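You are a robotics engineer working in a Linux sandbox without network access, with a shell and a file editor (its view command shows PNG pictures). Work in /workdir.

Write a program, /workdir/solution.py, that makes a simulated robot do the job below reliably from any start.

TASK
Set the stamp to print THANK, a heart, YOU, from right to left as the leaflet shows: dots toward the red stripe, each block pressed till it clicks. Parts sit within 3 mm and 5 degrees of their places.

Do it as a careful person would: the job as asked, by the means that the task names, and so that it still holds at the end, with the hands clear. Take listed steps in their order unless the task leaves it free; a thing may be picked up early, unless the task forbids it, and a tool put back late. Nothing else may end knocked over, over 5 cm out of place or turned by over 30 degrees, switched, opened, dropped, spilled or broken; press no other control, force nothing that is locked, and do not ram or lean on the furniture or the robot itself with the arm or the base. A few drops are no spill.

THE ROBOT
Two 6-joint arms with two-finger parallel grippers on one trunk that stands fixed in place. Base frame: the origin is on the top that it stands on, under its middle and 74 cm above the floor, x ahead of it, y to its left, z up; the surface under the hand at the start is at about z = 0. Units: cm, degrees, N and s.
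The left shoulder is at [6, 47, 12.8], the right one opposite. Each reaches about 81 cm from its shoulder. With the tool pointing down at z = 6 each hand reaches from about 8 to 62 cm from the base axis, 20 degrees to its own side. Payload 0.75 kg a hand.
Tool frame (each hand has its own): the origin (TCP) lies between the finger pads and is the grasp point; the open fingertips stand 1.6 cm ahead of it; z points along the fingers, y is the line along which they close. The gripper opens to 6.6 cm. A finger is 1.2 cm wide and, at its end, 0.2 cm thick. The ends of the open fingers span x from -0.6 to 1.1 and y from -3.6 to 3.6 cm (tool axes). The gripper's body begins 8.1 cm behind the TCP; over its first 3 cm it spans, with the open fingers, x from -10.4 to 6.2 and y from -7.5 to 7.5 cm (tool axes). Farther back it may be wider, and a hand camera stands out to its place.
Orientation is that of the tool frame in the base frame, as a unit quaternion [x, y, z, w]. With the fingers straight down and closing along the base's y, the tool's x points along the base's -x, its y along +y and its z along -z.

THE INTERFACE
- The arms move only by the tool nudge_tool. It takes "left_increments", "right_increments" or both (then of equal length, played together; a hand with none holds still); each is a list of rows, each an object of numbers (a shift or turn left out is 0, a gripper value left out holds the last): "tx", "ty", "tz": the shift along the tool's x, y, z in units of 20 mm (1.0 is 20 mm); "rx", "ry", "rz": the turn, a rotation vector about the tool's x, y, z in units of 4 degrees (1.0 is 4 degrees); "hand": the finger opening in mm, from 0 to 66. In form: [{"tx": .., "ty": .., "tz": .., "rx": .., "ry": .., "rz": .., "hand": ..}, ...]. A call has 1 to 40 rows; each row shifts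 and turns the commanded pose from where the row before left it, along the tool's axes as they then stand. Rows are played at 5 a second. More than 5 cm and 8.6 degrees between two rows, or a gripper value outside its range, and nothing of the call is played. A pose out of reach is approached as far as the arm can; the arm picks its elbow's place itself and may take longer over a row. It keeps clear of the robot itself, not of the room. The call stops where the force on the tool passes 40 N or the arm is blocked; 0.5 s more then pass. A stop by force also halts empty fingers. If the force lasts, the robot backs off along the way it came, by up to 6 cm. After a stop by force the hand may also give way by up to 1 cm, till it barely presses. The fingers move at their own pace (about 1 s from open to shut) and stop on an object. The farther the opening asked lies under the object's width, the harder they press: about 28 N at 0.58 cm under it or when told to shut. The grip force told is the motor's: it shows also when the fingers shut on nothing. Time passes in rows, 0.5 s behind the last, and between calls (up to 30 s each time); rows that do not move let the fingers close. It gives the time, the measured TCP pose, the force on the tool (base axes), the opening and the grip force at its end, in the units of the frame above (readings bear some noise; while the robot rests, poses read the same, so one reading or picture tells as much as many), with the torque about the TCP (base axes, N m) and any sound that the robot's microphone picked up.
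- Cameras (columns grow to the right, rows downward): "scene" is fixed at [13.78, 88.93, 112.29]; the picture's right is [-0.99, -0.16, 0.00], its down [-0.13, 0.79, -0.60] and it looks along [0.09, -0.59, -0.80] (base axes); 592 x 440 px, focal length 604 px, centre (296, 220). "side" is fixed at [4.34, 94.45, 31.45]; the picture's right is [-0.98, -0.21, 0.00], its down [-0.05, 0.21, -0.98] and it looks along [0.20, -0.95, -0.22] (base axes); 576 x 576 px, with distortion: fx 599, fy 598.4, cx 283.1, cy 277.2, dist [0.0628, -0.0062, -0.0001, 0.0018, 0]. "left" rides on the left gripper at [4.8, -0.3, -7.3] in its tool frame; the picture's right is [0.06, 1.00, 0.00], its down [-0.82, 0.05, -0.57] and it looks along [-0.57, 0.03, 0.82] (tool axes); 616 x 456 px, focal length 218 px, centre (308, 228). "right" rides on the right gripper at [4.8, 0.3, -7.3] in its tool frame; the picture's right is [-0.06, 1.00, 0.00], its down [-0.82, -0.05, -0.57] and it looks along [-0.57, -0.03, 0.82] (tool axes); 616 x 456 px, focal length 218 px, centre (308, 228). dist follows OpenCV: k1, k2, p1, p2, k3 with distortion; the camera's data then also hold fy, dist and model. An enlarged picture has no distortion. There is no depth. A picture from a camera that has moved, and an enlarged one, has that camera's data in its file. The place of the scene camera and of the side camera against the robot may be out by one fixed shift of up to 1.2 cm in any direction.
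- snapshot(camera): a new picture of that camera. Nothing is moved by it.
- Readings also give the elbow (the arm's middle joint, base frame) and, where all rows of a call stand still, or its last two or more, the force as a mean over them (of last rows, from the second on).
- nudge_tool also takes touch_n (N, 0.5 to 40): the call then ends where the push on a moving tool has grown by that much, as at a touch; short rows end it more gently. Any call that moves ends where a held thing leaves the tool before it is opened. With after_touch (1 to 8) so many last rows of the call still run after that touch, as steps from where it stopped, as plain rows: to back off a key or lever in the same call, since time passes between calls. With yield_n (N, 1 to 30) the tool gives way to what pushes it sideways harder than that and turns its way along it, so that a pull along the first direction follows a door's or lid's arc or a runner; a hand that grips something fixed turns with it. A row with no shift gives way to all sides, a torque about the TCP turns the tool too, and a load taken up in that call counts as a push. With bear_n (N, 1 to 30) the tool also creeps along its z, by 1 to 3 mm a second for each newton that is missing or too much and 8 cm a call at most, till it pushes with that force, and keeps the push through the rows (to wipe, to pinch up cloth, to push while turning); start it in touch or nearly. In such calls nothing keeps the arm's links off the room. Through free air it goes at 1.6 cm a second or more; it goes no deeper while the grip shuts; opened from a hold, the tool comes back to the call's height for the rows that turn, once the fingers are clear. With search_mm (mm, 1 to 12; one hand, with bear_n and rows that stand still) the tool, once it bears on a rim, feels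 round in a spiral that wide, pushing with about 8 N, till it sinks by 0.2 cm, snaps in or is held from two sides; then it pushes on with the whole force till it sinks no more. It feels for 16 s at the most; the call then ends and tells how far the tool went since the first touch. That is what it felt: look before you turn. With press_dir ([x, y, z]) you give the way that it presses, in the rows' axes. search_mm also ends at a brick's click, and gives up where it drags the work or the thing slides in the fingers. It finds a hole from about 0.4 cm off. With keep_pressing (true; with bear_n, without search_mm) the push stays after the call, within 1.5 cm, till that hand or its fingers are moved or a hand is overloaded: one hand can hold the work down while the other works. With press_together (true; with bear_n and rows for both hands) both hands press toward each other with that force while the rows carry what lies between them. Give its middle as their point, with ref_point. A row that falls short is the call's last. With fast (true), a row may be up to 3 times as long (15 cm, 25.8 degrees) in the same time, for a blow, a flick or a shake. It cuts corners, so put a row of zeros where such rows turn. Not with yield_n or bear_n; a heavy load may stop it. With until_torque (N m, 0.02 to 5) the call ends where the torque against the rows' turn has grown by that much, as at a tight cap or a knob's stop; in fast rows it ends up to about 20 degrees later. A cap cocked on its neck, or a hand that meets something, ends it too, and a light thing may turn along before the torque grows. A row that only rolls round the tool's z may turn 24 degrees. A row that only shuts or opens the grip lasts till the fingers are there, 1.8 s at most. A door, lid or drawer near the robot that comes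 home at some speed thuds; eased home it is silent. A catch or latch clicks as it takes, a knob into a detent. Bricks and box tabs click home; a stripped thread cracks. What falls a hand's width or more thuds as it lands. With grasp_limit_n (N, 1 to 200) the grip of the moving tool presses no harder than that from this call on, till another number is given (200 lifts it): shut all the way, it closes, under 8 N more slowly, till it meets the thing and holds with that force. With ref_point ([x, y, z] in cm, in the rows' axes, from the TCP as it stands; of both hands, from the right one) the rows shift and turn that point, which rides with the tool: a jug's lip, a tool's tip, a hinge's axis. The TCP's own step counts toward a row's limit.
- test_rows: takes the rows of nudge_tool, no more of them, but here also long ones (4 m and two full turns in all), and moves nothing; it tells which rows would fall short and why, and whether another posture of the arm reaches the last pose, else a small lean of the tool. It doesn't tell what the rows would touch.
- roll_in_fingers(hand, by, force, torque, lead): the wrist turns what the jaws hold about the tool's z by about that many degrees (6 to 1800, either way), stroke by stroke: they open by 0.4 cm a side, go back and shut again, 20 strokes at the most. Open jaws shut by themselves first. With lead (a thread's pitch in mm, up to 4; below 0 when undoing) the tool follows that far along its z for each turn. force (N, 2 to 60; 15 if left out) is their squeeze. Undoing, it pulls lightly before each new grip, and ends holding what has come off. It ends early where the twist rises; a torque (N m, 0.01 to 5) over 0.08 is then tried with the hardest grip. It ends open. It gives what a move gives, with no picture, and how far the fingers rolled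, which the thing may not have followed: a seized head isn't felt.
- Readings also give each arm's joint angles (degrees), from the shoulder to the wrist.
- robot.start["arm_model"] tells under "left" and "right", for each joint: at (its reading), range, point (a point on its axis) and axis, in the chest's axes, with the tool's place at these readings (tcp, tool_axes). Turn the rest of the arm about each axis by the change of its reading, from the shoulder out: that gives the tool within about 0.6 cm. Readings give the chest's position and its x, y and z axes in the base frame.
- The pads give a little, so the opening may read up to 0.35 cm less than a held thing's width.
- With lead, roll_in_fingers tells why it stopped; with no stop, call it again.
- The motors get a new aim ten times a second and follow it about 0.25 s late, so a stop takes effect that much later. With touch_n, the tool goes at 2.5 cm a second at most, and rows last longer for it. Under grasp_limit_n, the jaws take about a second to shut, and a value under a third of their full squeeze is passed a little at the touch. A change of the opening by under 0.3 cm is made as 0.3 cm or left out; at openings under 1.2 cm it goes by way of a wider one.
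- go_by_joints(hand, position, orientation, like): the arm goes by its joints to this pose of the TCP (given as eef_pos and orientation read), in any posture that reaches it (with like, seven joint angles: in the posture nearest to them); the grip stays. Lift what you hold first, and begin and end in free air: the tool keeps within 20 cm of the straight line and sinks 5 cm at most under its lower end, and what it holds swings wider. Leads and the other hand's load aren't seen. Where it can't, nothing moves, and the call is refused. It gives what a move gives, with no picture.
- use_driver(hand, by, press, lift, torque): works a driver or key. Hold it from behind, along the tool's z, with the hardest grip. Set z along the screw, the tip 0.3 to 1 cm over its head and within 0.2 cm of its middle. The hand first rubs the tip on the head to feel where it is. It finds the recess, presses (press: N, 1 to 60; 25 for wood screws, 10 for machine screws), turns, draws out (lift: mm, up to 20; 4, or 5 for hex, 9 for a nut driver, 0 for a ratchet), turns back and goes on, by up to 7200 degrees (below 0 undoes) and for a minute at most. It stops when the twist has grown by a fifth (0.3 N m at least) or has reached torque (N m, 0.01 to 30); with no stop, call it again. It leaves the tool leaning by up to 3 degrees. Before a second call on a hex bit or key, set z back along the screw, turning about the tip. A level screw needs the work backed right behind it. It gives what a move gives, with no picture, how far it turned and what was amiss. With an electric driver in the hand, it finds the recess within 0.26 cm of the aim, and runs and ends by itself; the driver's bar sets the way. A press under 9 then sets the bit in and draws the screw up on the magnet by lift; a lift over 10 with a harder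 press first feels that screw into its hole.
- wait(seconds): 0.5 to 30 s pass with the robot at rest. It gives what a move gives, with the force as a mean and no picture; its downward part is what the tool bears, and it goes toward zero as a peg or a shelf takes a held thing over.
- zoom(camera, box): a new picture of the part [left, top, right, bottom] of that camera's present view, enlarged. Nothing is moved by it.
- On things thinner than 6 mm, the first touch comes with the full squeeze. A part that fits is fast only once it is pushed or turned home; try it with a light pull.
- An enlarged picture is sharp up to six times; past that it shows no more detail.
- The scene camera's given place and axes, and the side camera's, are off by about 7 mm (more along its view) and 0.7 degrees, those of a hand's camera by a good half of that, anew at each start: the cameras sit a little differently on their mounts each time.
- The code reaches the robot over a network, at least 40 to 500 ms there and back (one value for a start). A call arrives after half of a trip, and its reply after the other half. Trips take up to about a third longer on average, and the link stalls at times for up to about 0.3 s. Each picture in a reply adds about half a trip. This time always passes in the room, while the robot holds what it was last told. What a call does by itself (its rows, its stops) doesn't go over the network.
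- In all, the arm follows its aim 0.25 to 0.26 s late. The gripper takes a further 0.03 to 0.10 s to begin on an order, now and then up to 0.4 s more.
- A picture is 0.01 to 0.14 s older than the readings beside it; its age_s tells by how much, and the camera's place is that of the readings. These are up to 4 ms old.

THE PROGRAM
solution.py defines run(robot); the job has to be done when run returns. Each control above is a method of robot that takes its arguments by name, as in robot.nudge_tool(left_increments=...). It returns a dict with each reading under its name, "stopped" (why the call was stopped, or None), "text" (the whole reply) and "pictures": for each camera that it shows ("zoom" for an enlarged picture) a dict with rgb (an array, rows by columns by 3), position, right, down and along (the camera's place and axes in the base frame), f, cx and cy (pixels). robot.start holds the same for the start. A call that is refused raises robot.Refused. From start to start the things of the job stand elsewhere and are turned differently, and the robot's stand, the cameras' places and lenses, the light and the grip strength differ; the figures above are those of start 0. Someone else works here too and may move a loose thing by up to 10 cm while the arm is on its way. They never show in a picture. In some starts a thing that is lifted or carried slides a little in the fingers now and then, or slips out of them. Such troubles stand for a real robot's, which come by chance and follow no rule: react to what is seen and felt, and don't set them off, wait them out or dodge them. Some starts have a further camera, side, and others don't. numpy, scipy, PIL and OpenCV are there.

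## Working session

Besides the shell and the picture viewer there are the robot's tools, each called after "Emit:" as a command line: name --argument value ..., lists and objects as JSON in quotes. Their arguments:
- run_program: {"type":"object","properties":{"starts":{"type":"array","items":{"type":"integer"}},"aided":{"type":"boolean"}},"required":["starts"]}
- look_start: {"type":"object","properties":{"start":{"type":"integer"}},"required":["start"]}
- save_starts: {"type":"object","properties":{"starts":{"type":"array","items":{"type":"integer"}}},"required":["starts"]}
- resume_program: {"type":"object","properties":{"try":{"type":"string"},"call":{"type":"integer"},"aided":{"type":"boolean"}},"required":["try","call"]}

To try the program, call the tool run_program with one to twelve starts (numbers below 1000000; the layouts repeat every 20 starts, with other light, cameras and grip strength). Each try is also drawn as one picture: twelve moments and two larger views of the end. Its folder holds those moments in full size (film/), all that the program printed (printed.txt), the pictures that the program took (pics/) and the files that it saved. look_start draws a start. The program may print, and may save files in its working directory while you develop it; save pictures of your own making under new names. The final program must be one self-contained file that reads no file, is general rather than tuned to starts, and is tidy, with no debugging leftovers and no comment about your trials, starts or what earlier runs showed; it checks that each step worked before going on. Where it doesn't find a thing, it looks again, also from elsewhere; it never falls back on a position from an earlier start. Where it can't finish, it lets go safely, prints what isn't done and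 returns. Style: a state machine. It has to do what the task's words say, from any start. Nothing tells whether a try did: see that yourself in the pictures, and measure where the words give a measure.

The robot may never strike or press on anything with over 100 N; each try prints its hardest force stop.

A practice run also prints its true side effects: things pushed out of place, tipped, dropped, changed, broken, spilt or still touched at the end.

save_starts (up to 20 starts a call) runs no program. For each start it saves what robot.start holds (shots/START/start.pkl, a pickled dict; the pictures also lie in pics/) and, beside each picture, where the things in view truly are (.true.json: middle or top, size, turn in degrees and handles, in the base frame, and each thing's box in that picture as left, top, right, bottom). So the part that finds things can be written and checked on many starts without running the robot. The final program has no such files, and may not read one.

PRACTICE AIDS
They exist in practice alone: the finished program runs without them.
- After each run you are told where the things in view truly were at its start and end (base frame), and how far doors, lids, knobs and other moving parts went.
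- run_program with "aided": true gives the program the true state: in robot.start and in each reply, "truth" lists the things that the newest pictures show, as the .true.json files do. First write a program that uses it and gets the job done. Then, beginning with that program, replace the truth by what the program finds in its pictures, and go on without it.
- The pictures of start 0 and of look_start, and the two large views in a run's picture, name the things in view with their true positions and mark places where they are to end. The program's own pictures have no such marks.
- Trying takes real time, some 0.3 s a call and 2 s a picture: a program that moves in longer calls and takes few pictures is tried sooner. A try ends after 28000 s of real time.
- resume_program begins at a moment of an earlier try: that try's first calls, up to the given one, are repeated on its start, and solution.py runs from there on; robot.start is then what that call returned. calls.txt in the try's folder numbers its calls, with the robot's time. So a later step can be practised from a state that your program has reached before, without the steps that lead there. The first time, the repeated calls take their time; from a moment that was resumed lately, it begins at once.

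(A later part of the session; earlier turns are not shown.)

```bash
cd /workdir && sed -n 520,1000p solution.py
```

```text
    if not masks[0].any():
        return 1.0
    own = np.median(view.rgb[masks[0] > 0][::20], axis=0)
    band = np.log((view.rgb[masks[2] > masks[1]] + 5) / (own + 5))
    return ((np.ptp(band, axis=1) < 0.1) & (np.abs(band[:, 0]) < 0.35)).sum() / (len(band) + 1)


def find_held(view, tool, held, boxes):
    """The pose, in the tool's axes, of a block that may have slid or turned between the fingers, or None."""
    def best(starts):
        fits = (fit_block(view, start, boxes, slack=0.1) for start in starts)
        return max(((fit.share + min(fit.count, 200) / 500 - 1.5 * overflow(view, fit.pose)
                     - 0.3 * gap(fit.pose, tool @ held)[1], fit) for fit in fits), key=lambda pair: pair[0])

    def far_starts():
        patch = Patch(view, carry(tool, held[:3, 3]), 8, scale=20)
        middles = carry(tool, held[:3, 3] + list(product(np.arange(-1.2, 1.21, 0.06), [0], np.arange(-1.5, 1.21, 0.1))))
        for angle in np.arange(-60, 61, 6) * DEG:
            axes = tool[:3, :3] @ turn(angle * Y) @ held[:3, :3]
            middle = middles[patch.scores(patch.fine, np.tile(axes, (len(middles), 1, 1)), middles).argmax()]
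            yield from (pose(axes, middle + nearer * unit(view.eye - middle)) for nearer in (0, 0.15, 0.3))

    view.free[:] = 1  # the fingers hide nothing that lies between them
    held = shift(y=-held[1, 3]) @ squared(held, Y)
    slides = product((0, -0.08, 0.08), (0, -0.13, 0.13, 0.26, 0.4, 0.55))
    merit, fit = best(tool @ shift(x, 0, z) @ held for x, z in slides)
    if merit < 1.05:
        far_merit, far_fit = best(far_starts())
        fit = far_fit if far_merit > merit + 0.05 else fit
    found = inverse(tool) @ fit.pose
    return found if fit.share > 0.62 and fit.count > 80 and abs(found[1, 3]) < 0.3 else None


def overlaps(frame, boxes):
    """Whether a block in this pose would reach well into one of the boxes."""
    core = carry(frame, np.vstack([CORNERS, FACES]) * (BLOCK - 0.5))
    return any(box_distance(core, *box).min() < 0 for box in boxes)


def like(frame, model):
    """The same block pose, with its axes named as nearly as possible like the model's."""
    flips = [np.diag([*signs, 1.0]) for signs in ((1, 1, 1), (1, -1, -1), (-1, 1, -1), (-1, -1, 1))]
    return min((frame @ flip for flip in flips), key=lambda option: gap(option, model)[1])


def find_board(views, holder, step=0.25):
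    """The blue board round the holder as a box (pose, half sizes), from all the views together."""
    flat = step * (np.indices((560, 360)).T - (280, 180))
    points = carry(holder, np.dstack([flat, np.full(flat.shape[:2], BOARD_TOP - HOLDER_TOP)]))
    votes = np.zeros(flat.shape[:2])
    for view in views:
        pixels = view.project(points)
        red, _, blue = np.moveaxis(view.sample(pixels, blurred(view.rgb, 1)), 2, 0)
        steep = view.shows(pixels) * np.maximum(unit(view.eye - points)[..., 2] - 0.4, 0)
        votes += steep * np.where(blue > 1.1 * red + 6, 1.0, np.where(red > 60, -1.0, 0.0))
    blue = cv2.morphologyEx((votes > 0).astype(np.uint8), cv2.MORPH_OPEN, np.ones((9, 9)))
    _, labels, stats, _ = cv2.connectedComponentsWithStats(blue)
    if len(stats) < 2 or stats[1:, 4].max() * step ** 2 < 500:
        return None
    cells = flat[labels == 1 + stats[1:, 4].argmax()].astype(np.float32)
    angle = ((cv2.minAreaRect(cells)[2] + 45) % 90 - 45) * DEG
    low, high = np.percentile(cells @ turn(angle * Z)[:2, :2], (2, 98), axis=0)
    middle = holder @ pose(turn(angle * Z)) @ shift(*(low + high) / 2, BOARD_TOP / 2 - HOLDER_TOP)
    return middle, np.r_[(high - low) / 2 / 0.96, BOARD_TOP / 2]


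def spot_blocks(view, region, floor, step=0.12):
    """The rough poses of the blocks in a wide picture, as (score, pose); region(points) tells where to look."""
    spread = int(1.1 * view.eye[2] / step)
    flat = step * (np.indices((2 * spread, 2 * spread)).T - spread) + view.eye[:2]
    points = np.dstack([flat, np.full(flat.shape[:2], 2.0)])
    pixels = view.project(points)
    rgb = view.sample(pixels, blurred(view.rgb, 0.4 * view.f / view.eye[2] * step))
    wood = cv2.dilate(beige(rgb, view.brown).astype(np.uint8), np.ones((5, 5)))
    field = edge_field(rgb, view.shows(pixels)) * wood[..., None]
    corners = blurred(norm(field), 1.2 / step) - norm(blurred(field, 1.2 / step))
    peaks = np.argwhere((corners == cv2.dilate(corners, np.ones((13, 13)))) & (corners > 0.035))
    seeds = points[tuple(peaks.T)]
    seeds = seeds[region(seeds) & view.shows(view.project(seeds))]
    guesses = [guess_blocks(view, seed, 1.7, floor)[0] for seed in seeds]
    found = []
    for score, frame in sorted(guesses, key=lambda guess: -guess[0]):
        if score > 0.36 and all(gap(frame, other)[0] > 1.9 for _, other in found):
            found.append((score, frame))
    return found


# ---------------------------------------------------------------- reading letters

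# The raised strokes, mirrored as type is, on a grid from -1 to 1 each way.
STROKES = {
    "T": [[(-1, 1), (1, 1)], [(0, 1), (0, -1)]],
    "H": [[(-1, -1), (-1, 1)], [(1, -1), (1, 1)], [(-1, 0), (1, 0)]],
    "A": [[(-1, -1), (0, 1), (1, -1)], [(-0.6, -0.35), (0.6, -0.35)]],
    "N": [[(1, -1), (1, 1), (-1, -1), (-1, 1)]],
    "K": [[(1, -1), (1, 1)], [(-1, 1), (1, -0.15)], [(0.4, 0.2), (-1, -1)]],
    "heart": [[(0, -0.9), (-1.1, 0.2), (-1, 0.7), (-0.55, 0.85), (0, 0.6),
               (0.55, 0.85), (1, 0.7), (1.1, 0.2), (0, -0.9)]],
    "Y": [[(-1, 1), (0, 0), (1, 1)], [(0, 0), (0, -1)]],
    "O": [[(np.cos(angle), np.sin(angle)) for angle in np.arange(13) * 30 * DEG]],
    "U": [[(-1, 1), (-1, -0.45), (-0.65, -0.9), (0, -1.03), (0.65, -0.9), (1, -0.45), (1, 1)]],
    "E": [[(-1, 1), (1, 1), (1, -1), (-1, -1)], [(-0.55, 0), (1, 0)]],
    "L": [[(1, 1), (1, -1), (-1, -1)]],
    "V": [[(-1, 1), (0, -1), (1, 1)]],
}
FACE_STEP, FACE_MIDDLE = 0.03, np.array([28, 38])


def letter_picture(letter, eye):
    """Where a raised letter hides its block's end from an eye, which is given in the block's axes."""
    picture = np.zeros(2 * FACE_MIDDLE[::-1] + 1, np.uint8)
    for stroke, height in product(STROKES[letter], np.linspace(0, RELIEF, 6)):
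        points = np.array(stroke) * (0.53, 0.61) + (0, 0.26) - height * eye[:2] / (eye[2] - BLOCK[2])
        line = [np.round(8 * (points / FACE_STEP + FACE_MIDDLE)).astype(np.int32)]
        cv2.polylines(picture, line, False, 1, 6, shift=3)
        if letter == "heart":
            cv2.fillPoly(picture, line, 1, shift=3)
    return blurred(picture, 1)


def face_picture(view, frame):
    """The colours of a block's +z end, against its own light parts, and the share of it in view."""
    flat = FACE_STEP * (np.indices(2 * FACE_MIDDLE + 1).T - FACE_MIDDLE)
    pixels = view.project(carry(frame, np.dstack([flat, np.full(flat.shape[:2], BLOCK[2])])))
    rgb = blurred(view.sample(pixels), 0.8) + 3
    return rgb / np.percentile(rgb[4:-4, 4:-4], 80, axis=(0, 1)), view.shows(pixels).mean()


Reading = namedtuple("Reading", "pose letter")


def read_block(view, frame):
    """What a picture tells of a block: its pose with z out of the letter's end, and the letter.

    The letter is None if only the blank end shows or the strokes are unclear. If the picture
    tells nothing of either end, None is returned.
    """
    if carry(inverse(frame), view.eye)[2] < 0:
        frame = frame @ pose(turn(np.pi * X))
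    if unit(carry(inverse(frame), view.eye) - BLOCK[2] * Z)[2] < 0.25:
        return None
    colours, share = face_picture(view, frame)
    inner = colours[5:-5, 5:-5]
    red = blurred(inner[..., 0] > 1.6 * inner[..., 1], 4)
    if share < 0.9:
        return None
    if red.max() < 0.3:
        blank = (inner[..., 0] < 0.55).mean() < 0.03
        return Reading(frame @ pose(turn(np.pi * X)), None) if blank else None
    if red.argmax() > red.size / 2:
        frame, colours = frame @ pose(turn(np.pi * Z)), colours[::-1, ::-1]
    dark = np.clip((0.8 - colours[12:-3, 3:-3, 0]) / 0.3, 0, 1).astype(np.float32)
    eye = carry(inverse(frame), view.eye)
    matches = sorted((cv2.matchTemplate(letter_picture(letter, eye)[9:], dark, cv2.TM_CCOEFF_NORMED).max(), letter)
                     for letter in STROKES)
    (second, _), (best, letter) = matches[-2:]
    return Reading(frame, letter if best > 0.75 and 1 - second > 1.8 * (1 - best) else None)


# ---------------------------------------------------------------- the arms' geometry

SHOULDERS = {"left": np.array([6.0, 47.0, 12.8]), "right": np.array([6.0, -47.0, 12.8])}
UPPER_ARM, FOREARM, HAND, ELBOW_BEND = 30.59, 30.0, 19.97, 11.23 * DEG
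# The joints: waist, shoulder, elbow, forearm roll, wrist pitch, tool roll.
LOWEST = np.array([-150, -95, 16, -110, 18, -168]) * DEG
HIGHEST = np.array([150, 62, 168, 110, 120, 168]) * DEG
STICTION = np.array([0.2, 0.55, 0.35, 0.1, 0.12, 0.3]) * DEG  # how far each trails its aim
WIDE_OPEN = 6.6


def elbow_and_wrist(side, joints):
    out = heading(joints[0])
    upper, fore = joints[1] + ELBOW_BEND, joints[1] + joints[2]
    elbow = SHOULDERS[side] + UPPER_ARM * (np.sin(upper) * out + np.cos(upper) * Z)
    return elbow, elbow + FOREARM * (np.sin(fore) * out + np.cos(fore) * Z)


def forearm_axes(waist, slope):
    return turn(waist * Z) @ turn(-slope * Y)


def tool_pose(side, joints):
    axes = forearm_axes(joints[0], np.pi / 2 - joints[1] - joints[2])
    z, y, x = (axes @ turn(joints[3] * X) @ turn(joints[4] * Y) @ turn(joints[5] * X)).T
    return pose(np.column_stack([-x, y, z]), elbow_and_wrist(side, joints)[1] + HAND * z)


def joints_for(side, tool):
    """The elbow-up posture for a tool pose; beyond the reach, the stretched arm."""
    wrist = tool[:3, 3] - HAND * tool[:3, 2] - SHOULDERS[side]
    waist, rise = bearing_of(wrist), np.arctan2(wrist[2], norm(wrist[:2]))
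    span = np.clip(norm(wrist), 1, UPPER_ARM + FOREARM - 1e-6)
    upper = rise + np.arccos((UPPER_ARM ** 2 + span ** 2 - FOREARM ** 2) / (2 * UPPER_ARM * span))
    fore = rise - np.arccos((FOREARM ** 2 + span ** 2 - UPPER_ARM ** 2) / (2 * FOREARM * span))
    _, y, z = tool[:3, :3].T @ forearm_axes(waist, fore)
    twist, pitch = np.arctan2(z[1], -z[2]), np.arccos(np.clip(z[0], -1, 1))
    y = y @ turn(twist * X) @ turn(pitch * Y)
    shoulder = np.pi / 2 - upper - ELBOW_BEND
    return np.array([waist, shoulder, np.pi / 2 - shoulder - fore, twist, pitch, np.arctan2(y[2], y[1])])


def joint_room(joints):
    """How far the tightest joint is from the end of its useful range."""
    return min((joints - LOWEST).min(), (HIGHEST - joints).min())


def pointing_down(at, yaw, lean=(0, 0, 0)):
    """A tool pose with the camera's side toward yaw, leaned by the rotation vector."""
    return pose(turn(lean) @ np.column_stack([heading(yaw), heading(yaw - np.pi / 2), -Z]), at)


GRIPPER_BALLS = np.array(
    [(x, y, z, 1.5) for x, y, z in product((-1.2, 1.2), np.linspace(-6, 6, 7), (-7.5, -10))]
    + [(x, y, z, 1.7) for (x, z), y in product(((-8.8, -11.1), (-6.5, -11.5), (-4, -11.5)), (-0.9, 0.9))]
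    + [(5.3, 0, -7.9, 1.1), (3.5, 0, -8.3, 0.7), (0, 0, -14, 3.3), (0, 0, -17, 3.3), (0, 0, -20, 3.3)])


def hand_balls(width):
    """Balls (x, y, z, radius) in the tool's axes that stand for the hand at this opening."""
    balls = []
    for side, back in product((-1, 1), (0, 0.7, 1.4, 2.2, 3.2, 4.4, 5.8, 7)):
        low, high = min(-0.6, -0.3 - 0.38 * min(back, 6)), 0.9 + 0.25 * back + 0.3 * (back > 4)
        xs = np.linspace(low, high, 5 if back > 2 else 3)
        ys = (width / 2 + 0.05 * back, width / 2 + 0.2 + 0.43 * back)
        balls += [(x, side * y, 1.6 - back, 0.06 * back) for x, y in product(xs, ys)]
    return np.vstack([balls, GRIPPER_BALLS])


def block_balls(frame):
    corners = carry(frame, np.array(list(product((-1, 0, 1), repeat=3))) * BLOCK)
    return np.column_stack([corners, np.zeros(len(corners))])


def drum_distance(points, middle, radius, height):
    beyond = np.column_stack([norm(points[:, :2] - middle[:2]) - radius, points[:, 2] - height])
    return norm(np.maximum(beyond, 0)) + np.minimum(beyond.max(1), 0)


class Obstacles:
    """The table, the robot's fixed parts, the given boxes, and what lies beyond the board."""

    def __init__(self, boxes=(), board=None):
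        self.boxes = list(boxes)
        self.board = board

    def floor(self, points):
        if self.board is None:
            return points[:, 2] - BOARD_TOP
        frame, half = self.board
        return np.minimum(points[:, 2], box_distance(points, frame, half + 0.8 * (X + Y)))

    def things(self, points):
        distances = [box_distance(points, *box) for box in self.boxes]
        distances += [drum_distance(points, np.zeros(2), 5.1, 5), rod_distance(points, 6 * Z, 8 * Z, 4.4),
                      rod_distance(points, 9 * Z, (-22, 0, 55), 2.6)]
        for shoulder in SHOULDERS.values():
            distances += [drum_distance(points, shoulder, 11, 1.2), drum_distance(points, shoulder, 6.6, 9),
                          drum_distance(points, shoulder, 5.5, 17), drum_distance(points, shoulder - 12 * X, 7, 5)]
        if self.board is not None:
            local = carry(inverse(self.board[0]), points)
            distances.append(0.94 * (self.board[1][1] + 1.5 + 0.36 * local[:, 2] - local[:, 1]))  # the leaflet
        return np.min(distances, axis=0)

    def side_room(self, side, points):
        """How far the points are from where a wall may stand beside the table."""
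        outward = np.sign(SHOULDERS[side][1])
        limit = abs(SHOULDERS[side][1]) + 11
        if self.board is not None:
            limit = max(limit, outward * self.board[0][1, 3] + self.board[1][0] + 28)
        return limit - outward * points[..., 1]

    def room(self, side, tool, balls, joints=None):
        """How clear the hand is of the floor, and how clear hand and arm are of all else."""
        elbow, wrist = elbow_and_wrist(side, joints_for(side, tool) if joints is None else joints)
        points, radii = carry(tool, balls[:, :3]), balls[:, 3]
        own_arm = np.minimum(rod_distance(points, SHOULDERS[side], elbow, 3.5),
                             np.where(radii < 3, rod_distance(points, elbow, wrist, 2.8), np.inf))
        things = self.things(np.vstack([points, np.linspace(elbow, wrist, 7)]))
        hand = np.minimum(np.minimum(things[:-7], own_arm), self.side_room(side, points)) - radii
        arm = min(things[-7:].min() - 3.5, self.side_room(side, elbow) - 5.5)
        return (self.floor(points) - radii).min(), min(hand.min(), arm)


def sweep(side, start, goal, pace, spin=7 * DEG):
    """Tool poses from start to goal: round the shoulder, with the wrist's joints turning evenly."""
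    ends = [joints_for(side, tool) for tool in (start, goal)]
    a, b = (tool[:3, 3] - SHOULDERS[side] for tool in (start, goal))
    bearing = bearing_of(a)
    swing = wrap(bearing_of(b) - bearing)
    length = max(norm(b - a), abs(swing) * max(norm(a[:2]), norm(b[:2])))
    change = ends[1] - ends[0]
    angle = abs(change[0] - change[5]) + abs(change[3]) + abs(change[1] + change[2] + change[4])
    count = int(max(length / pace, angle / spin)) + 1
    poses = []
    for share in np.arange(1, count + 1) / count:
        radius = norm(a[:2]) + share * (norm(b[:2]) - norm(a[:2]))
        at = SHOULDERS[side] + radius * heading(bearing + share * swing) + (a[2] + share * (b[2] - a[2])) * Z
        poses.append(pose(tool_pose(side, ends[0] + share * change)[:3, :3], at))
    return poses[:-1] + [goal]


def straight(start, goal, pace, spin=6 * DEG):
    """Tool poses on the straight line from start to goal."""
    twist, step = turn_of(goal @ inverse(start)), goal[:3, 3] - start[:3, 3]
    count = int(max(norm(step) / pace, norm(twist) / spin) - 1e-6) + 1
    return [pose(turn(share * twist) @ start[:3, :3], start[:3, 3] + share * step)
            for share in np.arange(1, count + 1) / count]


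# ---------------------------------------------------------------- driving an arm

class Setback(Exception):
    """A step went wrong; the job recovers and tries anew."""


class HolderLost(Setback):
    """The holder isn't where it was."""


class BadHold(Setback):
    """The block doesn't show between the fingers as it should."""


def fell_short(reply):
    return "hand out of reach" in reply["text"]


class Arm:
    """One arm. Poses given to it and told by it are true ones: its calibration is applied here."""

    def __init__(self, robot, side):
        self.robot, self.side = robot, side
        self.offsets = np.zeros(6)
        self.lag = np.zeros(6)  # aim minus reading, the stiction aside
        self.ways = np.zeros(6)  # the way in which each joint moved last
        self.held = None  # the pose of a held block in the tool's axes
        self.barred = []  # tool poses that the arm found no way to
        self.clicked = False
        self.brown = 1.7
        self.take_readings(robot.start)
        self.aim = self.reading
        picture = robot.snapshot(camera=side)["pictures"][side]
        self.nominal_mount = self.mount = inverse(self.reading) @ camera_pose(picture)
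        self.lens = View(picture, self.mount)
        self.mount_doubt = 1.0

    def take_readings(self, reply):
        axes = Rotation.from_quat(reply[self.side + "_orientation"]).as_matrix()
        self.reading = pose(axes, reply[self.side + "_eef_pos"])
        self.width = reply[self.side + "_gripper_width"]
        self.force = np.array(reply[self.side + "_contact_force"])
        self.listen(reply)

    def listen(self, reply):
        self.clicked |= any(sound in str(reply.get("heard")) for sound in ("snap", "click"))

    @property
    def motors(self):
        return joints_for(self.side, self.reading)

    @property
    def joints(self):
        return self.motors + self.offsets

    @property
    def tool(self):
        return tool_pose(self.side, self.joints)

    def balls(self, width=None):
        hand = hand_balls(self.width if width is None else width)
        return hand if self.held is None else np.vstack([hand, block_balls(self.held)])

    def reaches(self, tool, margin=0.0):
        return joint_room(joints_for(self.side, tool) - self.offsets) > margin

    def rows_to(self, aims):
        """The rows that lead the aim through these poses, and the pose after each row."""
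        rows, poses = [], [self.aim]
        for aim in aims:
            for target in straight(poses[-1], aim, 4.5, 8.2 * DEG):
                step = inverse(poses[-1]) @ target
                values = np.r_[step[:3, 3] / 2, turn_of(step) / (4 * DEG)]
                rows.append(dict(zip(("tx", "ty", "tz", "rx", "ry", "rz"), values.tolist())))
                poses.append(target)
        return rows, poses[1:]

    def play(self, aims, width=None):
        """Leads the aim through these poses, as the readings count them. Returns the last reply.

        Where the arm is stopped or falls short, the robot takes its aim back to about where the tool is.
        """
        rows, poses = self.rows_to(aims)
        if width is not None:
            rows[0]["hand"] = 10 * width
        for first in range(0, len(rows), 40):
            reply = self.robot.nudge_tool(**{self.side + "_increments": rows[first:first + 40]})
            self.take_readings(reply)
            if reply["stopped"] or fell_short(reply):
                self.aim = self.reading if reply["stopped"] else tool_pose(self.side, self.motors + self.lag)
                self.ways = np.zeros(6)
                break
            self.aim = poses[first:first + 40][-1]
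        return reply

    def aims_for(self, tools):
        """Aims that lead each joint by its lag and stiction, and the ways in which the joints end."""
        aims, last, ways = [], self.motors, self.ways
        for tool in tools:
            motors = joints_for(self.side, tool) - self.offsets
            moved = np.abs(motors - last) > 0.03 * DEG
            ways, last = np.where(moved, np.sign(motors - last), ways), np.where(moved, motors, last)
            aims.append(tool_pose(self.side, motors + self.lag + ways * STICTION))
        return aims, ways

    def follow(self, tools, width=None, learn=1.0):
        """Moves through these tool poses, and learns by this share how far the joints lag behind their aim.

        Tells whether they were all within reach.
        """
        aims, self.ways = self.aims_for(tools)
        reply = self.play(aims + aims[-1:], width)
        if reply["stopped"]:
            raise Setback(f"the {self.side} arm was stopped: {reply['stopped']}")
        self.lag = self.lag + learn * (joints_for(self.side, self.aim) - self.motors - self.ways * STICTION - self.lag)
        return not fell_short(reply)

    def relax(self):
        """Takes the push off whatever the hand bears on, without moving it."""
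        self.ways = np.zeros(6)
        self.play([tool_pose(self.side, self.motors + self.lag)])

    def rise(self, height):
        tools = [tool for tool in straight(self.tool, shift(z=height) @ self.tool, 0.7) if self.reaches(tool, -5 * DEG)]
        if tools:
            self.follow(tools)

    def creep(self, goal, pace):
        """Goes to the goal in short steps, each corrected by the one before, or till it touches something.

        Tells how far from the goal it has ended.
        """
        for tool in straight(self.tool, goal, pace) + [goal]:
            if not self.follow([tool], learn=0.5):
                break
            if self.force[2] > 11 or norm(self.force) > 30:
                self.relax()
                break
            if gap(self.tool, goal)[0] < 0.15:
                break
        return gap(self.tool, goal)[0]

    def route(self, goal, obstacles, width=None):
        """Tool poses that lead to the goal clear of the obstacles, or None."""
        start, balls = self.tool, self.balls(max(self.width, width or 0))
        ends = [min(obstacles.room(self.side, tool, balls)) for tool in (start, goal)]
        for lift, upright in product((0, 3, 6, 10, 15), (False, True)):
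            stops = [shift(z=lift) @ start, shift(z=lift) @ goal]
            if upright:
                middle = (joints_for(self.side, stops[0]) + joints_for(self.side, stops[1])) / 2
                radius = np.clip(norm((stops[0] + stops[1])[:2, 3] / 2 - SHOULDERS[self.side][:2]), 28, 42)
                at = SHOULDERS[self.side] * (1, 1, 0) + radius * heading(middle[0]) + max(start[2, 3], goal[2, 3]) * Z
                stops.insert(1, pointing_down(at + lift * Z, middle[0] - middle[5] + np.pi))
            tools = straight(start, stops[0], 2.0) if lift else []
            for a, b in zip(stops, stops[1:]):
                tools += sweep(self.side, a, b, 2.5)
            tools += straight(stops[-1], goal, 1.5) if lift else []
            if self.passes(tools, obstacles, balls, (start, goal), ends):
                return tools
        return None

    def passes(self, tools, obstacles, balls, ends, end_rooms):
        last = self.joints
        slack = min(0, joint_room(self.motors)) - 3 * DEG
        for tool in tools:
            joints = joints_for(self.side, tool)
            if joint_room(joints - self.offsets) < slack or np.abs(joints - last).max() > 30 * DEG:
                return False
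            needed = min(2.2, *(room - 0.15 + 0.15 * gap(tool, end)[0] for end, room in zip(ends, end_rooms)))
            if min(obstacles.room(self.side, tool, balls, joints)) < needed:
                return False
            last = joints
```

```bash
cd /workdir && sed -n 1000,1460p solution.py
```

```text
            last = joints
        return True

    def allows(self, tools):
        """Whether the robot finds these tool poses within reach and clear of itself."""
        aims = self.aims_for(tools)[0]
        rows = self.rows_to(aims[:-1:1 + len(aims) // 22] + aims[-1:])[0]
        if len(rows) > 40:
            rows = self.rows_to(aims[:-1:4] + aims[-1:])[0][:40]
        return "fall short" not in self.robot.test_rows(**{self.side + "_increments": rows})["text"]

    def travel(self, goal, obstacles, width=None, onward=()):
        """Goes to the goal if there is a clear way to it and on through the onward poses; tells whether it did."""
        tools = self.route(goal, obstacles, width)
        if tools is not None:
            tools[-1:] = straight(([self.tool] + tools)[-2], goal, 1.0, 3 * DEG)
            if self.allows(tools + list(onward)) and self.follow(tools, width):
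                return True
        self.barred += list(onward)
        return False

    def grip(self, width):
        self.play([self.aim], width)

    def look(self, at=None, span=None):
        """A picture of the hand's camera; with a point, enlarged to about this span (cm) round it."""
        if at is None:
            reply = self.robot.snapshot(camera=self.side)
        else:
            self.lens.pose = self.tool @ self.mount
            depth = max((at - self.lens.eye) @ self.lens.pose[:3, 2], 1)
            half = self.lens.size / 2 * np.clip(span * self.lens.f / depth / self.lens.size[1], 1 / 6, 1)
            middle = np.clip(self.lens.project(at) + 0.5, half, self.lens.size - half)
            reply = self.robot.zoom(camera=self.side, box=np.r_[middle - half, middle + half].tolist())
        picture = reply["pictures"][self.side if at is None else "zoom"]
        self.listen(reply)
        self.reading = camera_pose(picture) @ inverse(self.nominal_mount)
        view = View(picture, self.tool @ self.mount, self.brown)
        if self.mount_doubt:
            cover_fingers(view, self.tool, self.width, self.mount_doubt)
        if self.held is not None and at is None:
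            view.cover(carry(self.tool @ self.held, CORNERS * (BLOCK + 0.3)))
        return view

    def calibrate_mount(self):
        """Finds where the camera sits on the hand from the open fingers; tells whether it did."""
        self.mount, self.mount_doubt = self.nominal_mount, 0.0
        for span, reaches in ((None, (30, 20, 12, 6, 3)), (8, (8, 5, 3, 2))):
            view = self.look(span and carry(self.tool, (-0.45, 0, 0.7)), span)
            outline = finger_outline(self.width)
            fit = fit_edges(view, self.tool, outline, reaches, 0.08, trust=(0.3 * DEG, 0.3 * DEG, 1.0))
            self.mount = inverse(fit.pose) @ view.pose
        found = fit.share > 0.7 and gap(self.mount, self.nominal_mount)[0] < 2
        self.mount, self.mount_doubt = (self.mount, 0.06) if found else (self.nominal_mount, 1.0)
        return found


# Each view: the camera's distance, the hand's yaw, which way it leans and how far, and how far it stays short.
CALIBRATION_VIEWS = ((18, 40, 0, 0, -2), (24, 90, 0, 0, 4), (20, 130, 90, 30, 0), (17, 180, 0, 20, 3),
                     (30, 180, 0, 20, 0), (20, 230, -90, 30, 0), (17, 270, 0, 0, 3), (24, 320, 0, 0, -2))


def calibration_poses(arm, holder, obstacles):
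    """Tool poses that show the holder to an arm's camera with its joints in many postures."""
    toward = holder[:3, 3] - SHOULDERS[arm.side]
    bearing = bearing_of(toward)
    for distance, yaw, lean_way, lean, short in CALIBRATION_VIEWS:
        tool = pointing_down(0, bearing + yaw * DEG, turn((bearing + lean_way * DEG) * Z) @ (-lean * DEG * Y))
        for shorter in (0, 3, 6):
            eye = holder[:3, 3] - (short + shorter) * heading(bearing) - distance * tool[:3, :3] @ (-0.27, 0, 0.96)
            tool[:3, 3] = eye - tool[:3, :3] @ arm.mount[:3, 3]
            if arm.reaches(tool) and min(obstacles.room(arm.side, tool, arm.balls())) > 3:
                yield tool
                break


Sighting = namedtuple("Sighting", "arm motors in_camera root")


def sighting(arm, view, fit):
    """A fit of the holder, kept in the camera's axes with the square root of its weight."""
    axes = np.kron(np.eye(2), view.pose[:3, :3])
    spread = np.linalg.inv(axes.T @ fit.weight @ axes + 1e-3 * np.eye(6))
    spread += np.diag(np.repeat([0.25 * DEG, 0.06], 3) ** 2)
    return Sighting(arm, arm.motors, inverse(view.pose) @ fit.pose, np.linalg.cholesky(np.linalg.inv(spread)).T)


def calibrate_joints(arms, sightings, holder):
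    """Sets the joint offsets with which all sightings agree on a level holder, and returns that."""
    expected = np.array([1.5, 1.5, 1.5, 4, 2, 3]) * DEG

    def placed(values):
        return pose(turn(values[2] * Z), (values[0], values[1], HOLDER_TOP))

    def errors(values):
        offsets = dict(zip(arms, values[3:].reshape(-1, 6)))
        rows = [own / expected for own in offsets.values()]
        for arm, motors, seen, root in sightings:
            predicted = inverse(tool_pose(arm.side, motors + offsets[arm]) @ arm.mount) @ placed(values)
            rows.append(root @ np.r_[turn_of(predicted @ inverse(seen)), predicted[:3, 3] - seen[:3, 3]])
        return np.concatenate(rows)

    first = np.r_[holder[:2, 3], bearing_of(holder[:3, 0]), np.ravel([arm.offsets for arm in arms])]
    values = least_squares(errors, first, loss="soft_l1", f_scale=2, x_scale="jac").x
    for arm, offsets in zip(arms, values[3:].reshape(-1, 6)):
        arm.offsets = offsets
    return placed(values)


# ---------------------------------------------------------------- planning how to move a block

GRIP_X = 0.2  # where a block's middle is held, across the fingers
GRIP_DEPTHS = (1.4, 1.85, 2.2)  # how far ahead of the TCP it is held: firmly, clear of a pocket's rim, by its top
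APPROACH, LIFT = 4.0, 3.5
LEVEL_LEANS, TURNING_LEANS = (0, 15, -15, 30, -30), (45, -45, 38, -38, 52, -52)  # degrees
UPRIGHT, LYING = (np.eye(3),), (turn(np.pi / 2 * Y), turn(-np.pi / 2 * Y))
ANY_STANCE = UPRIGHT + LYING + (turn(np.pi / 2 * X), turn(-np.pi / 2 * X), turn(np.pi * Y))

# held is the block's pose in the tool's axes, span its size between the fingers.
Grasp = namedtuple("Grasp", "arm held span opening cost")


def stands(frame):
    return frame[2, 2] > 0.85


def ease(arm, tool):
    """A cost that grows where the arm is stretched, folded or near a joint's end; infinite beyond."""
    joints = joints_for(arm.side, tool) - arm.offsets
    room = joint_room(joints) / DEG
    return np.inf if room < 1 else 2 * np.exp(-room / 12) + 0.3 * abs(joints[3])


def clearance_cost(arm, tools, balls, obstacles):
    """A cost for having the hand at all these poses; infinite where it can't be."""
    cost = max(ease(arm, tool) for tool in tools)
    gaps = (gap(tools[0], barred) for barred in arm.barred)
    if cost == np.inf or any(distance < 2 and angle < 10 * DEG for distance, angle in gaps):
        return np.inf
    floor, things = np.min([obstacles.room(arm.side, tool, balls) for tool in tools], axis=0)
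    return np.inf if floor < -0.1 or things < 0.3 else cost + 2 * np.exp(-things / 0.7) + np.exp(-(floor + 0.1) / 0.3)


def in_and_out(tool):
    """A pose at which a block is taken or left, with the poses behind and above it."""
    return tool, tool @ shift(z=-APPROACH), shift(z=LIFT) @ tool


def grasps(arm, frame, obstacles, leans, depth, closings=(1, 0, 2)):
    """The ways to take a block: closing along one of its axes, with the tool leaned about that."""
    found = []
    for closing, side, lean in product(closings, (1, -1), leans):
        axis = side * frame[:3, closing]
        ahead = turn(lean * DEG * axis) @ unit(axis * axis[2] - Z)
        if abs(axis[2]) > 0.6 or FINGERTIP - depth + np.abs(ahead @ frame[:3, :3]) @ BLOCK < 0.5:
            continue
        relief = RELIEF if closing == 2 else 0
        middle, span = frame[:3, 3] + relief / 2 * frame[:3, 2], 2 * BLOCK[closing] + relief
        tool = pose(np.column_stack([np.cross(axis, ahead), axis, ahead]), middle) @ shift(-GRIP_X, 0, -depth)
        tools = in_and_out(tool)
        cost, opening = min((clearance_cost(arm, tools, hand_balls(span + spare), obstacles) + 1 / spare, span + spare)
                            for spare in (2.0, 1.2, 0.7) if spare > 1 or abs(lean) <= 30)
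        if cost < np.inf:
            found.append(Grasp(arm, inverse(tool) @ frame, span, opening, cost + (closing == 2)))
    return found


def free_spots(board, obstacles):
    """Points on the board with room round them, and how much."""
    frame, half = board
    spots = carry(frame, [(x, y, half[2]) for x, y in product(np.arange(2.5 - half[0], half[0] - 2.4, 2.0),
                                                              np.arange(2.5 - half[1], half[1] - 2.4, 2.0))])
    room = obstacles.things(spots + 1.5 * Z)
    return spots[room > 2.6], room[room > 2.6]


def resting_places(grasp, stances, spots, obstacles):
    """Poses in which the hand can put the block down, spot by spot, as (cost, pose)."""
    balls, to_tool = hand_balls(grasp.span + 1.4), inverse(grasp.held)
    turned = [pose(turn(yaw * Z) @ stance, half_height(stance) * Z) for stance in stances
              for yaw in np.arange(0, 360, 15) * DEG if (stance @ to_tool[:3, 2])[2] < -np.cos(56 * DEG)]
    for spot in spots if turned else ():
        frames = sorted((shift(*spot) @ frame for frame in turned), key=lambda frame: ease(grasp.arm, frame @ to_tool))
        options = [(clearance_cost(grasp.arm, in_and_out(frame @ to_tool), balls, obstacles), frame)
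                   for frame in frames[:8]]
        yield from sorted((option for option in options if option[0] < np.inf), key=lambda option: option[0])[:4]


def viewpoints(arm, target, directions, obstacles):
    """Tool poses from which the camera sees a point clearly, each from one of the given directions."""
    balls = hand_balls(WIDE_OPEN)
    for direction in directions:
        azimuth, slope = bearing_of(direction), np.arccos(direction[2])
        ray = target + np.linspace(0.5, 14, 16)[:, None] * direction
        if obstacles.things(ray).min() < 0.3 or obstacles.floor(ray).min() < 0.3:
            continue
        for distance, lean in product((19, 25, 32, 40), (0, 15 * DEG, -15 * DEG)):
            tool = pointing_down(0, azimuth) @ pose(turn(-lean * Y))
            tool[:3, 3] = target + distance * direction - tool[:3, :3] @ arm.mount[:3, 3]
            in_view = 5 * DEG < slope - lean < 60 * DEG
            if in_view and arm.reaches(tool, 3 * DEG) and min(obstacles.room(arm.side, tool, balls)) > 3:
                yield direction, tool
                break


def looking_from(azimuth, elevation):
    return np.cos(elevation * DEG) * heading(azimuth) + np.sin(elevation * DEG) * Z


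# ---------------------------------------------------------------- the job

MOST_MISSES = 4  # so often a block may miss its pocket before it is put down and taken anew
MOST_STEPS, MOST_SETBACKS = 150, 16  # for one block


class Block:
    """What is known of a loose block."""

    def __init__(self, frame):
        self.pose = frame
        self.letter = None
        self.end_known = False  # whether the pose's z is known to point out of the letter
        self.examined = False
        self.handled = 0  # how often it was reached for while unread

    @property
    def at(self):
        return self.pose[:3, 3]


class Job:
    """The state machine: each state is a method that does one step and returns the next state."""

    def __init__(self, robot):
        self.robot = robot
        self.arms = [Arm(robot, side) for side in SHOULDERS]
        self.arm = None  # the arm at work; the other is parked
        self.holder = self.board = None
        self.blocks = []
        self.home = 0  # how many blocks are in their pockets
        self.block = self.grasp = self.goal = None
        self.last_seen = None  # where the block that is due went missing
        self.used_places = []  # where it has been put down so far
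        self.empty_spots = []  # where a wide picture seemed to show a block and a close one showed none
        self.aside = np.zeros(3)  # how far beside its pocket's middle the block is aimed, after a miss
        self.surveys = 0
        self.steps = self.setbacks = self.searches = self.misses = 0  # counted for the block that is due
        self.trouble, self.faults = None, []  # the last setback, and what stays amiss
        self.mishaps = (Setback, robot.Refused, ValueError, cv2.error)  # the last two: a picture that makes no sense
        self.chance = np.random.default_rng(0)

    # ------------------------------------------------------------ what is where

    def seat(self, index):
        return seat_pose(self.holder, index)

    def set_boxes(self):
        return seated_boxes(self.holder, self.home)

    def obstacles(self, without=None):
        if self.board is None:
            return Obstacles([(shift(30, 0, 2), np.array([40, 60, 2.0]))])
        loose = [block_box(block.pose) for block in self.blocks if block is not without]
        return Obstacles([holder_box(self.holder)] + self.set_boxes() + loose, self.board)

    def floor(self, points):
        """The height of what a block at these points would rest on."""
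        def over(frame, half):
            return (np.abs(carry(inverse(frame), points)[..., :2]) < half[:2]).all(-1)
        return np.where(over(self.holder, HOLDER), HOLDER_TOP, BOARD_TOP * over(*self.board))

    def screens(self, without=None):
        """The boxes that may hide a block's edges."""
        return self.obstacles(without).boxes + [(shift(z=-0.3) @ self.board[0], self.board[1])]

    def nearest_arm(self, point):
        return min(self.arms, key=lambda arm: norm(SHOULDERS[arm.side] - point))

    def note_blocks(self, view, near=None, radius=9, least=0.0):
        """Adds the blocks that a wide picture shows and that weren't known. Tells whether there were any."""
        fixed, count = Obstacles(self.set_boxes(), self.board), len(self.blocks)
        frame, half = self.board

        def region(points):
            wanted = box_distance(points, frame, half) < 22 if near is None else norm(points - near) < radius
            return wanted & (fixed.things(points + Z) > 0.3) & (points[:, 0] > -8)

        for score, found in spot_blocks(view, region, self.floor):
            at = found[:3, 3]
            known = any(norm(at - block.at) < 1.8 for block in self.blocks)
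            empty = any(norm(at - spot) < 2.5 for spot in self.empty_spots)
            if score > least and not known and not empty and fixed.things(at[None])[0] > 0.6:
                self.blocks.append(Block(found))
        return len(self.blocks) > count

    def forget_twins(self, block):
        """Drops other entries that lie too near to be another block."""
        self.blocks = [other for other in self.blocks if other is block or norm(other.at - block.at) > 1.5]

    # ------------------------------------------------------------ moving about

    def park(self, arm):
        resting = pointing_down(SHOULDERS[arm.side] * (1, 0.9, 0) + (26, 0, 24), np.pi)
        if not arm.travel(resting, self.obstacles(), WIDE_OPEN):
            raise Setback(f"the {arm.side} arm has no way back to its rest")

    def use(self, arm):
        if self.arm not in (None, arm):
            self.park(self.arm)
        self.arm = arm

    def go(self, tool, *onward):
        """Takes the working hand to a pose, wide open unless it holds the block. Tells whether it could."""
        if self.arm.held is None:
            return self.arm.travel(tool, self.obstacles(), WIDE_OPEN, onward)
        return self.arm.travel(tool, self.obstacles(self.block), None, onward)

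    def overlook(self, x, y, yaw, stray):
        """A wide picture from above, from about this place, or None."""
        arm = self.arm
        for spread in (stray, 4, 6, 9):
            dx, dy, dyaw = self.chance.uniform(-spread, spread, 3)
            tool = pointing_down((x + dx, y + dy, 23), yaw + 8 * dyaw * DEG) @ pose(turn(12 * DEG * Y))
            if arm.reaches(tool) and min(self.obstacles().room(arm.side, tool, arm.balls())) > 2 and self.go(tool):
                return arm.look()
        return None

    # ------------------------------------------------------------ states: getting to know the scene

    def prepare(self):
        """Parks the arms and finds how each camera sits on its hand."""
        for arm in self.arms:
            self.park(arm)
            for yaw in (0, 40, -40):
                if arm.travel(arm.tool @ pose(turn(yaw * DEG * Z)), self.obstacles()) and arm.calibrate_mount():
                    break
        return self.seek_holder

    def seek_holder(self):
        """Finds the holder roughly: in the fixed camera's picture, else with the hands' cameras."""
        picture = self.robot.snapshot(camera="scene")["pictures"]["scene"]
        fit = find_holder(View(picture, camera_pose(picture)), self.home)
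        for arm, (x, y), yaw in product(self.arms, ((20, 0.3), (32, 0.4)), (np.pi, 0.5, -0.5)):
            if fit is None:
                self.use(arm)
                if self.go(pointing_down((x, y * SHOULDERS[arm.side][1], 24), yaw)):
                    fit = find_holder(arm.look(), self.home)
        if fit is None:
            raise HolderLost("the holder isn't in sight")
        self.holder, self.trouble = level(fit.pose), None
        return self.survey if self.board else self.calibrate

    def calibrate(self):
        """Looks at the holder from many sides, and finds from that how far the joints' readings are out."""
        sightings = []
        for arm in self.arms:
            self.use(arm)
            browns = []
            for tool in calibration_poses(arm, self.holder, self.obstacles()):
                if not self.go(tool):
                    continue
                view, own = arm.look(), len(browns)
                fit = find_holder(view, self.home, self.holder)
                if fit is None:
                    continue
                if own >= 3 and (gap(fit.pose, self.holder)[0] > 2 or gap(fit.pose, self.holder)[1] > 6 * DEG):
                    self.holder = level(fit.pose)
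                    return self.calibrate
                sightings.append(sighting(arm, view, fit))
                browns.append(brownness(view, fit.pose))
                self.holder = calibrate_joints(self.arms, sightings, self.holder)
            if len(browns) < 4:
                raise Setback(f"the {arm.side} camera saw the holder too seldom")
            arm.brown = np.median(browns)
        return self.survey

    def survey(self):
        """Looks over the whole table from above, from new places each time."""
        views = []
        for arm in sorted(self.arms, key=lambda arm: arm is not self.arm):
            self.use(arm)
            outward = np.sign(SHOULDERS[arm.side][1])
            for x, y, yaw in ((22, 14, 180), (36, 18, 180), (36, 38, 180), (27, 27, 110), (14, 18, 180), (20, 20, 20)):
                views.append(self.overlook(x, outward * y, outward * yaw * DEG, 2 * min(self.surveys, 2)))
        views = [view for view in views if view is not None]
        self.surveys += 1
        self.board = self.board or find_board(views, self.holder)
        if self.board is None:
            raise Setback("the board isn't in sight")
        for least, view in product((0.7, 0.55, 0.42 if self.searches < 3 else 0.0), views):
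            self.note_blocks(view, least=least)
        return self.choose

    def search(self):
        """Looks for the block that is due: round the place where it was last, and then everywhere."""
        self.searches += 1
        self.empty_spots = []
        if self.searches > 8:
            self.trouble = Setback("not all of the blocks were found")
            return self.give_up
        for block in self.blocks:
            block.examined &= block.letter is not None and self.searches % 4 != 0
        if self.last_seen is None or self.searches % 2 == 0:
            return self.survey
        self.use(self.nearest_arm(self.last_seen))
        toward = self.last_seen - SHOULDERS[self.arm.side]
        views = []
        for yaw in bearing_of(toward) + np.array([90, 180, 270]) * DEG:
            short = np.clip(norm(toward[:2]) - 44, 0, 20) * unit(toward[:2])
            views.append(self.overlook(*self.last_seen[:2] - short, yaw, min(self.searches - 1, 4)))
        for least, view in product((0.7, 0.55, 0.42), filter(None, views)):
            self.note_blocks(view, self.last_seen, 16, least)
        return self.choose

    def choose(self):
        """Picks what to do next: read a block, move the one that is due, turn an unread one, or search."""
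        if self.home == len(MESSAGE):
            return self.finish
        if isinstance(self.trouble, HolderLost):
            return self.seek_holder
        new = [block for block in self.blocks if not block.examined]
        due = [block for block in self.blocks if block.letter == MESSAGE[self.home]]
        unread = [block for block in self.blocks if not (block.letter or stands(block.pose) and block.end_known)
                  and block.handled < 2 + self.searches]
        if new:
            self.block = min(new, key=lambda block: norm(block.at - self.arm.tool[:3, 3])
                             + 100 * (self.nearest_arm(block.at) is not self.arm))
            return self.examine
        missing = set(MESSAGE[self.home:]) - {block.letter for block in self.blocks}
        if (due or unread) and (len(missing) <= len(unread) or self.searches >= 2):
            self.block = (due or sorted(unread, key=lambda block: block.handled))[0]
            self.block.handled += not due
            self.last_seen = self.block.at if due else self.last_seen
            return self.plan
        return self.search

    def sides_to_see(self, block, tried):
        """Directions from which the letter may show, the likeliest first, without those tried."""
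        end = block.pose[:3, 2]
        if abs(end[2]) > 0.7:
            toward = SHOULDERS[self.nearest_arm(block.at).side] - block.at
            sides = [looking_from(bearing_of(toward) + azimuth * DEG, 62) for azimuth in (0, 60, -60, 120, -120, 180)]
        else:
            ends = bearing_of(end) + np.pi * np.arange(1 if block.end_known else 2)
            sides = [looking_from(way + azimuth * DEG, elevation)
                     for elevation, azimuth, way in product((42, 52, 32, 62), (18, -18, 0, 38, -38), ends)]
        return [side for side in sides if all(side @ other < np.cos(15 * DEG) for other in tried)]

    def look_closely(self, block, tried):
        """An enlarged picture of the block from a side not tried yet, or None."""
        for arm in sorted(self.arms, key=lambda arm: arm is not self.nearest_arm(block.at)):
            sides = self.sides_to_see(block, tried)
            for side, tool in viewpoints(arm, block.at + 0.3 * Z, sides, self.obstacles(block)):
                self.use(arm)
                if self.go(tool):
                    tried.append(side)
                    return arm.look(block.at, 9)
        return None

    def update(self, block, view):
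        """Takes the block's pose, and its letter if that shows, from a close picture. Tells whether it is there."""
```

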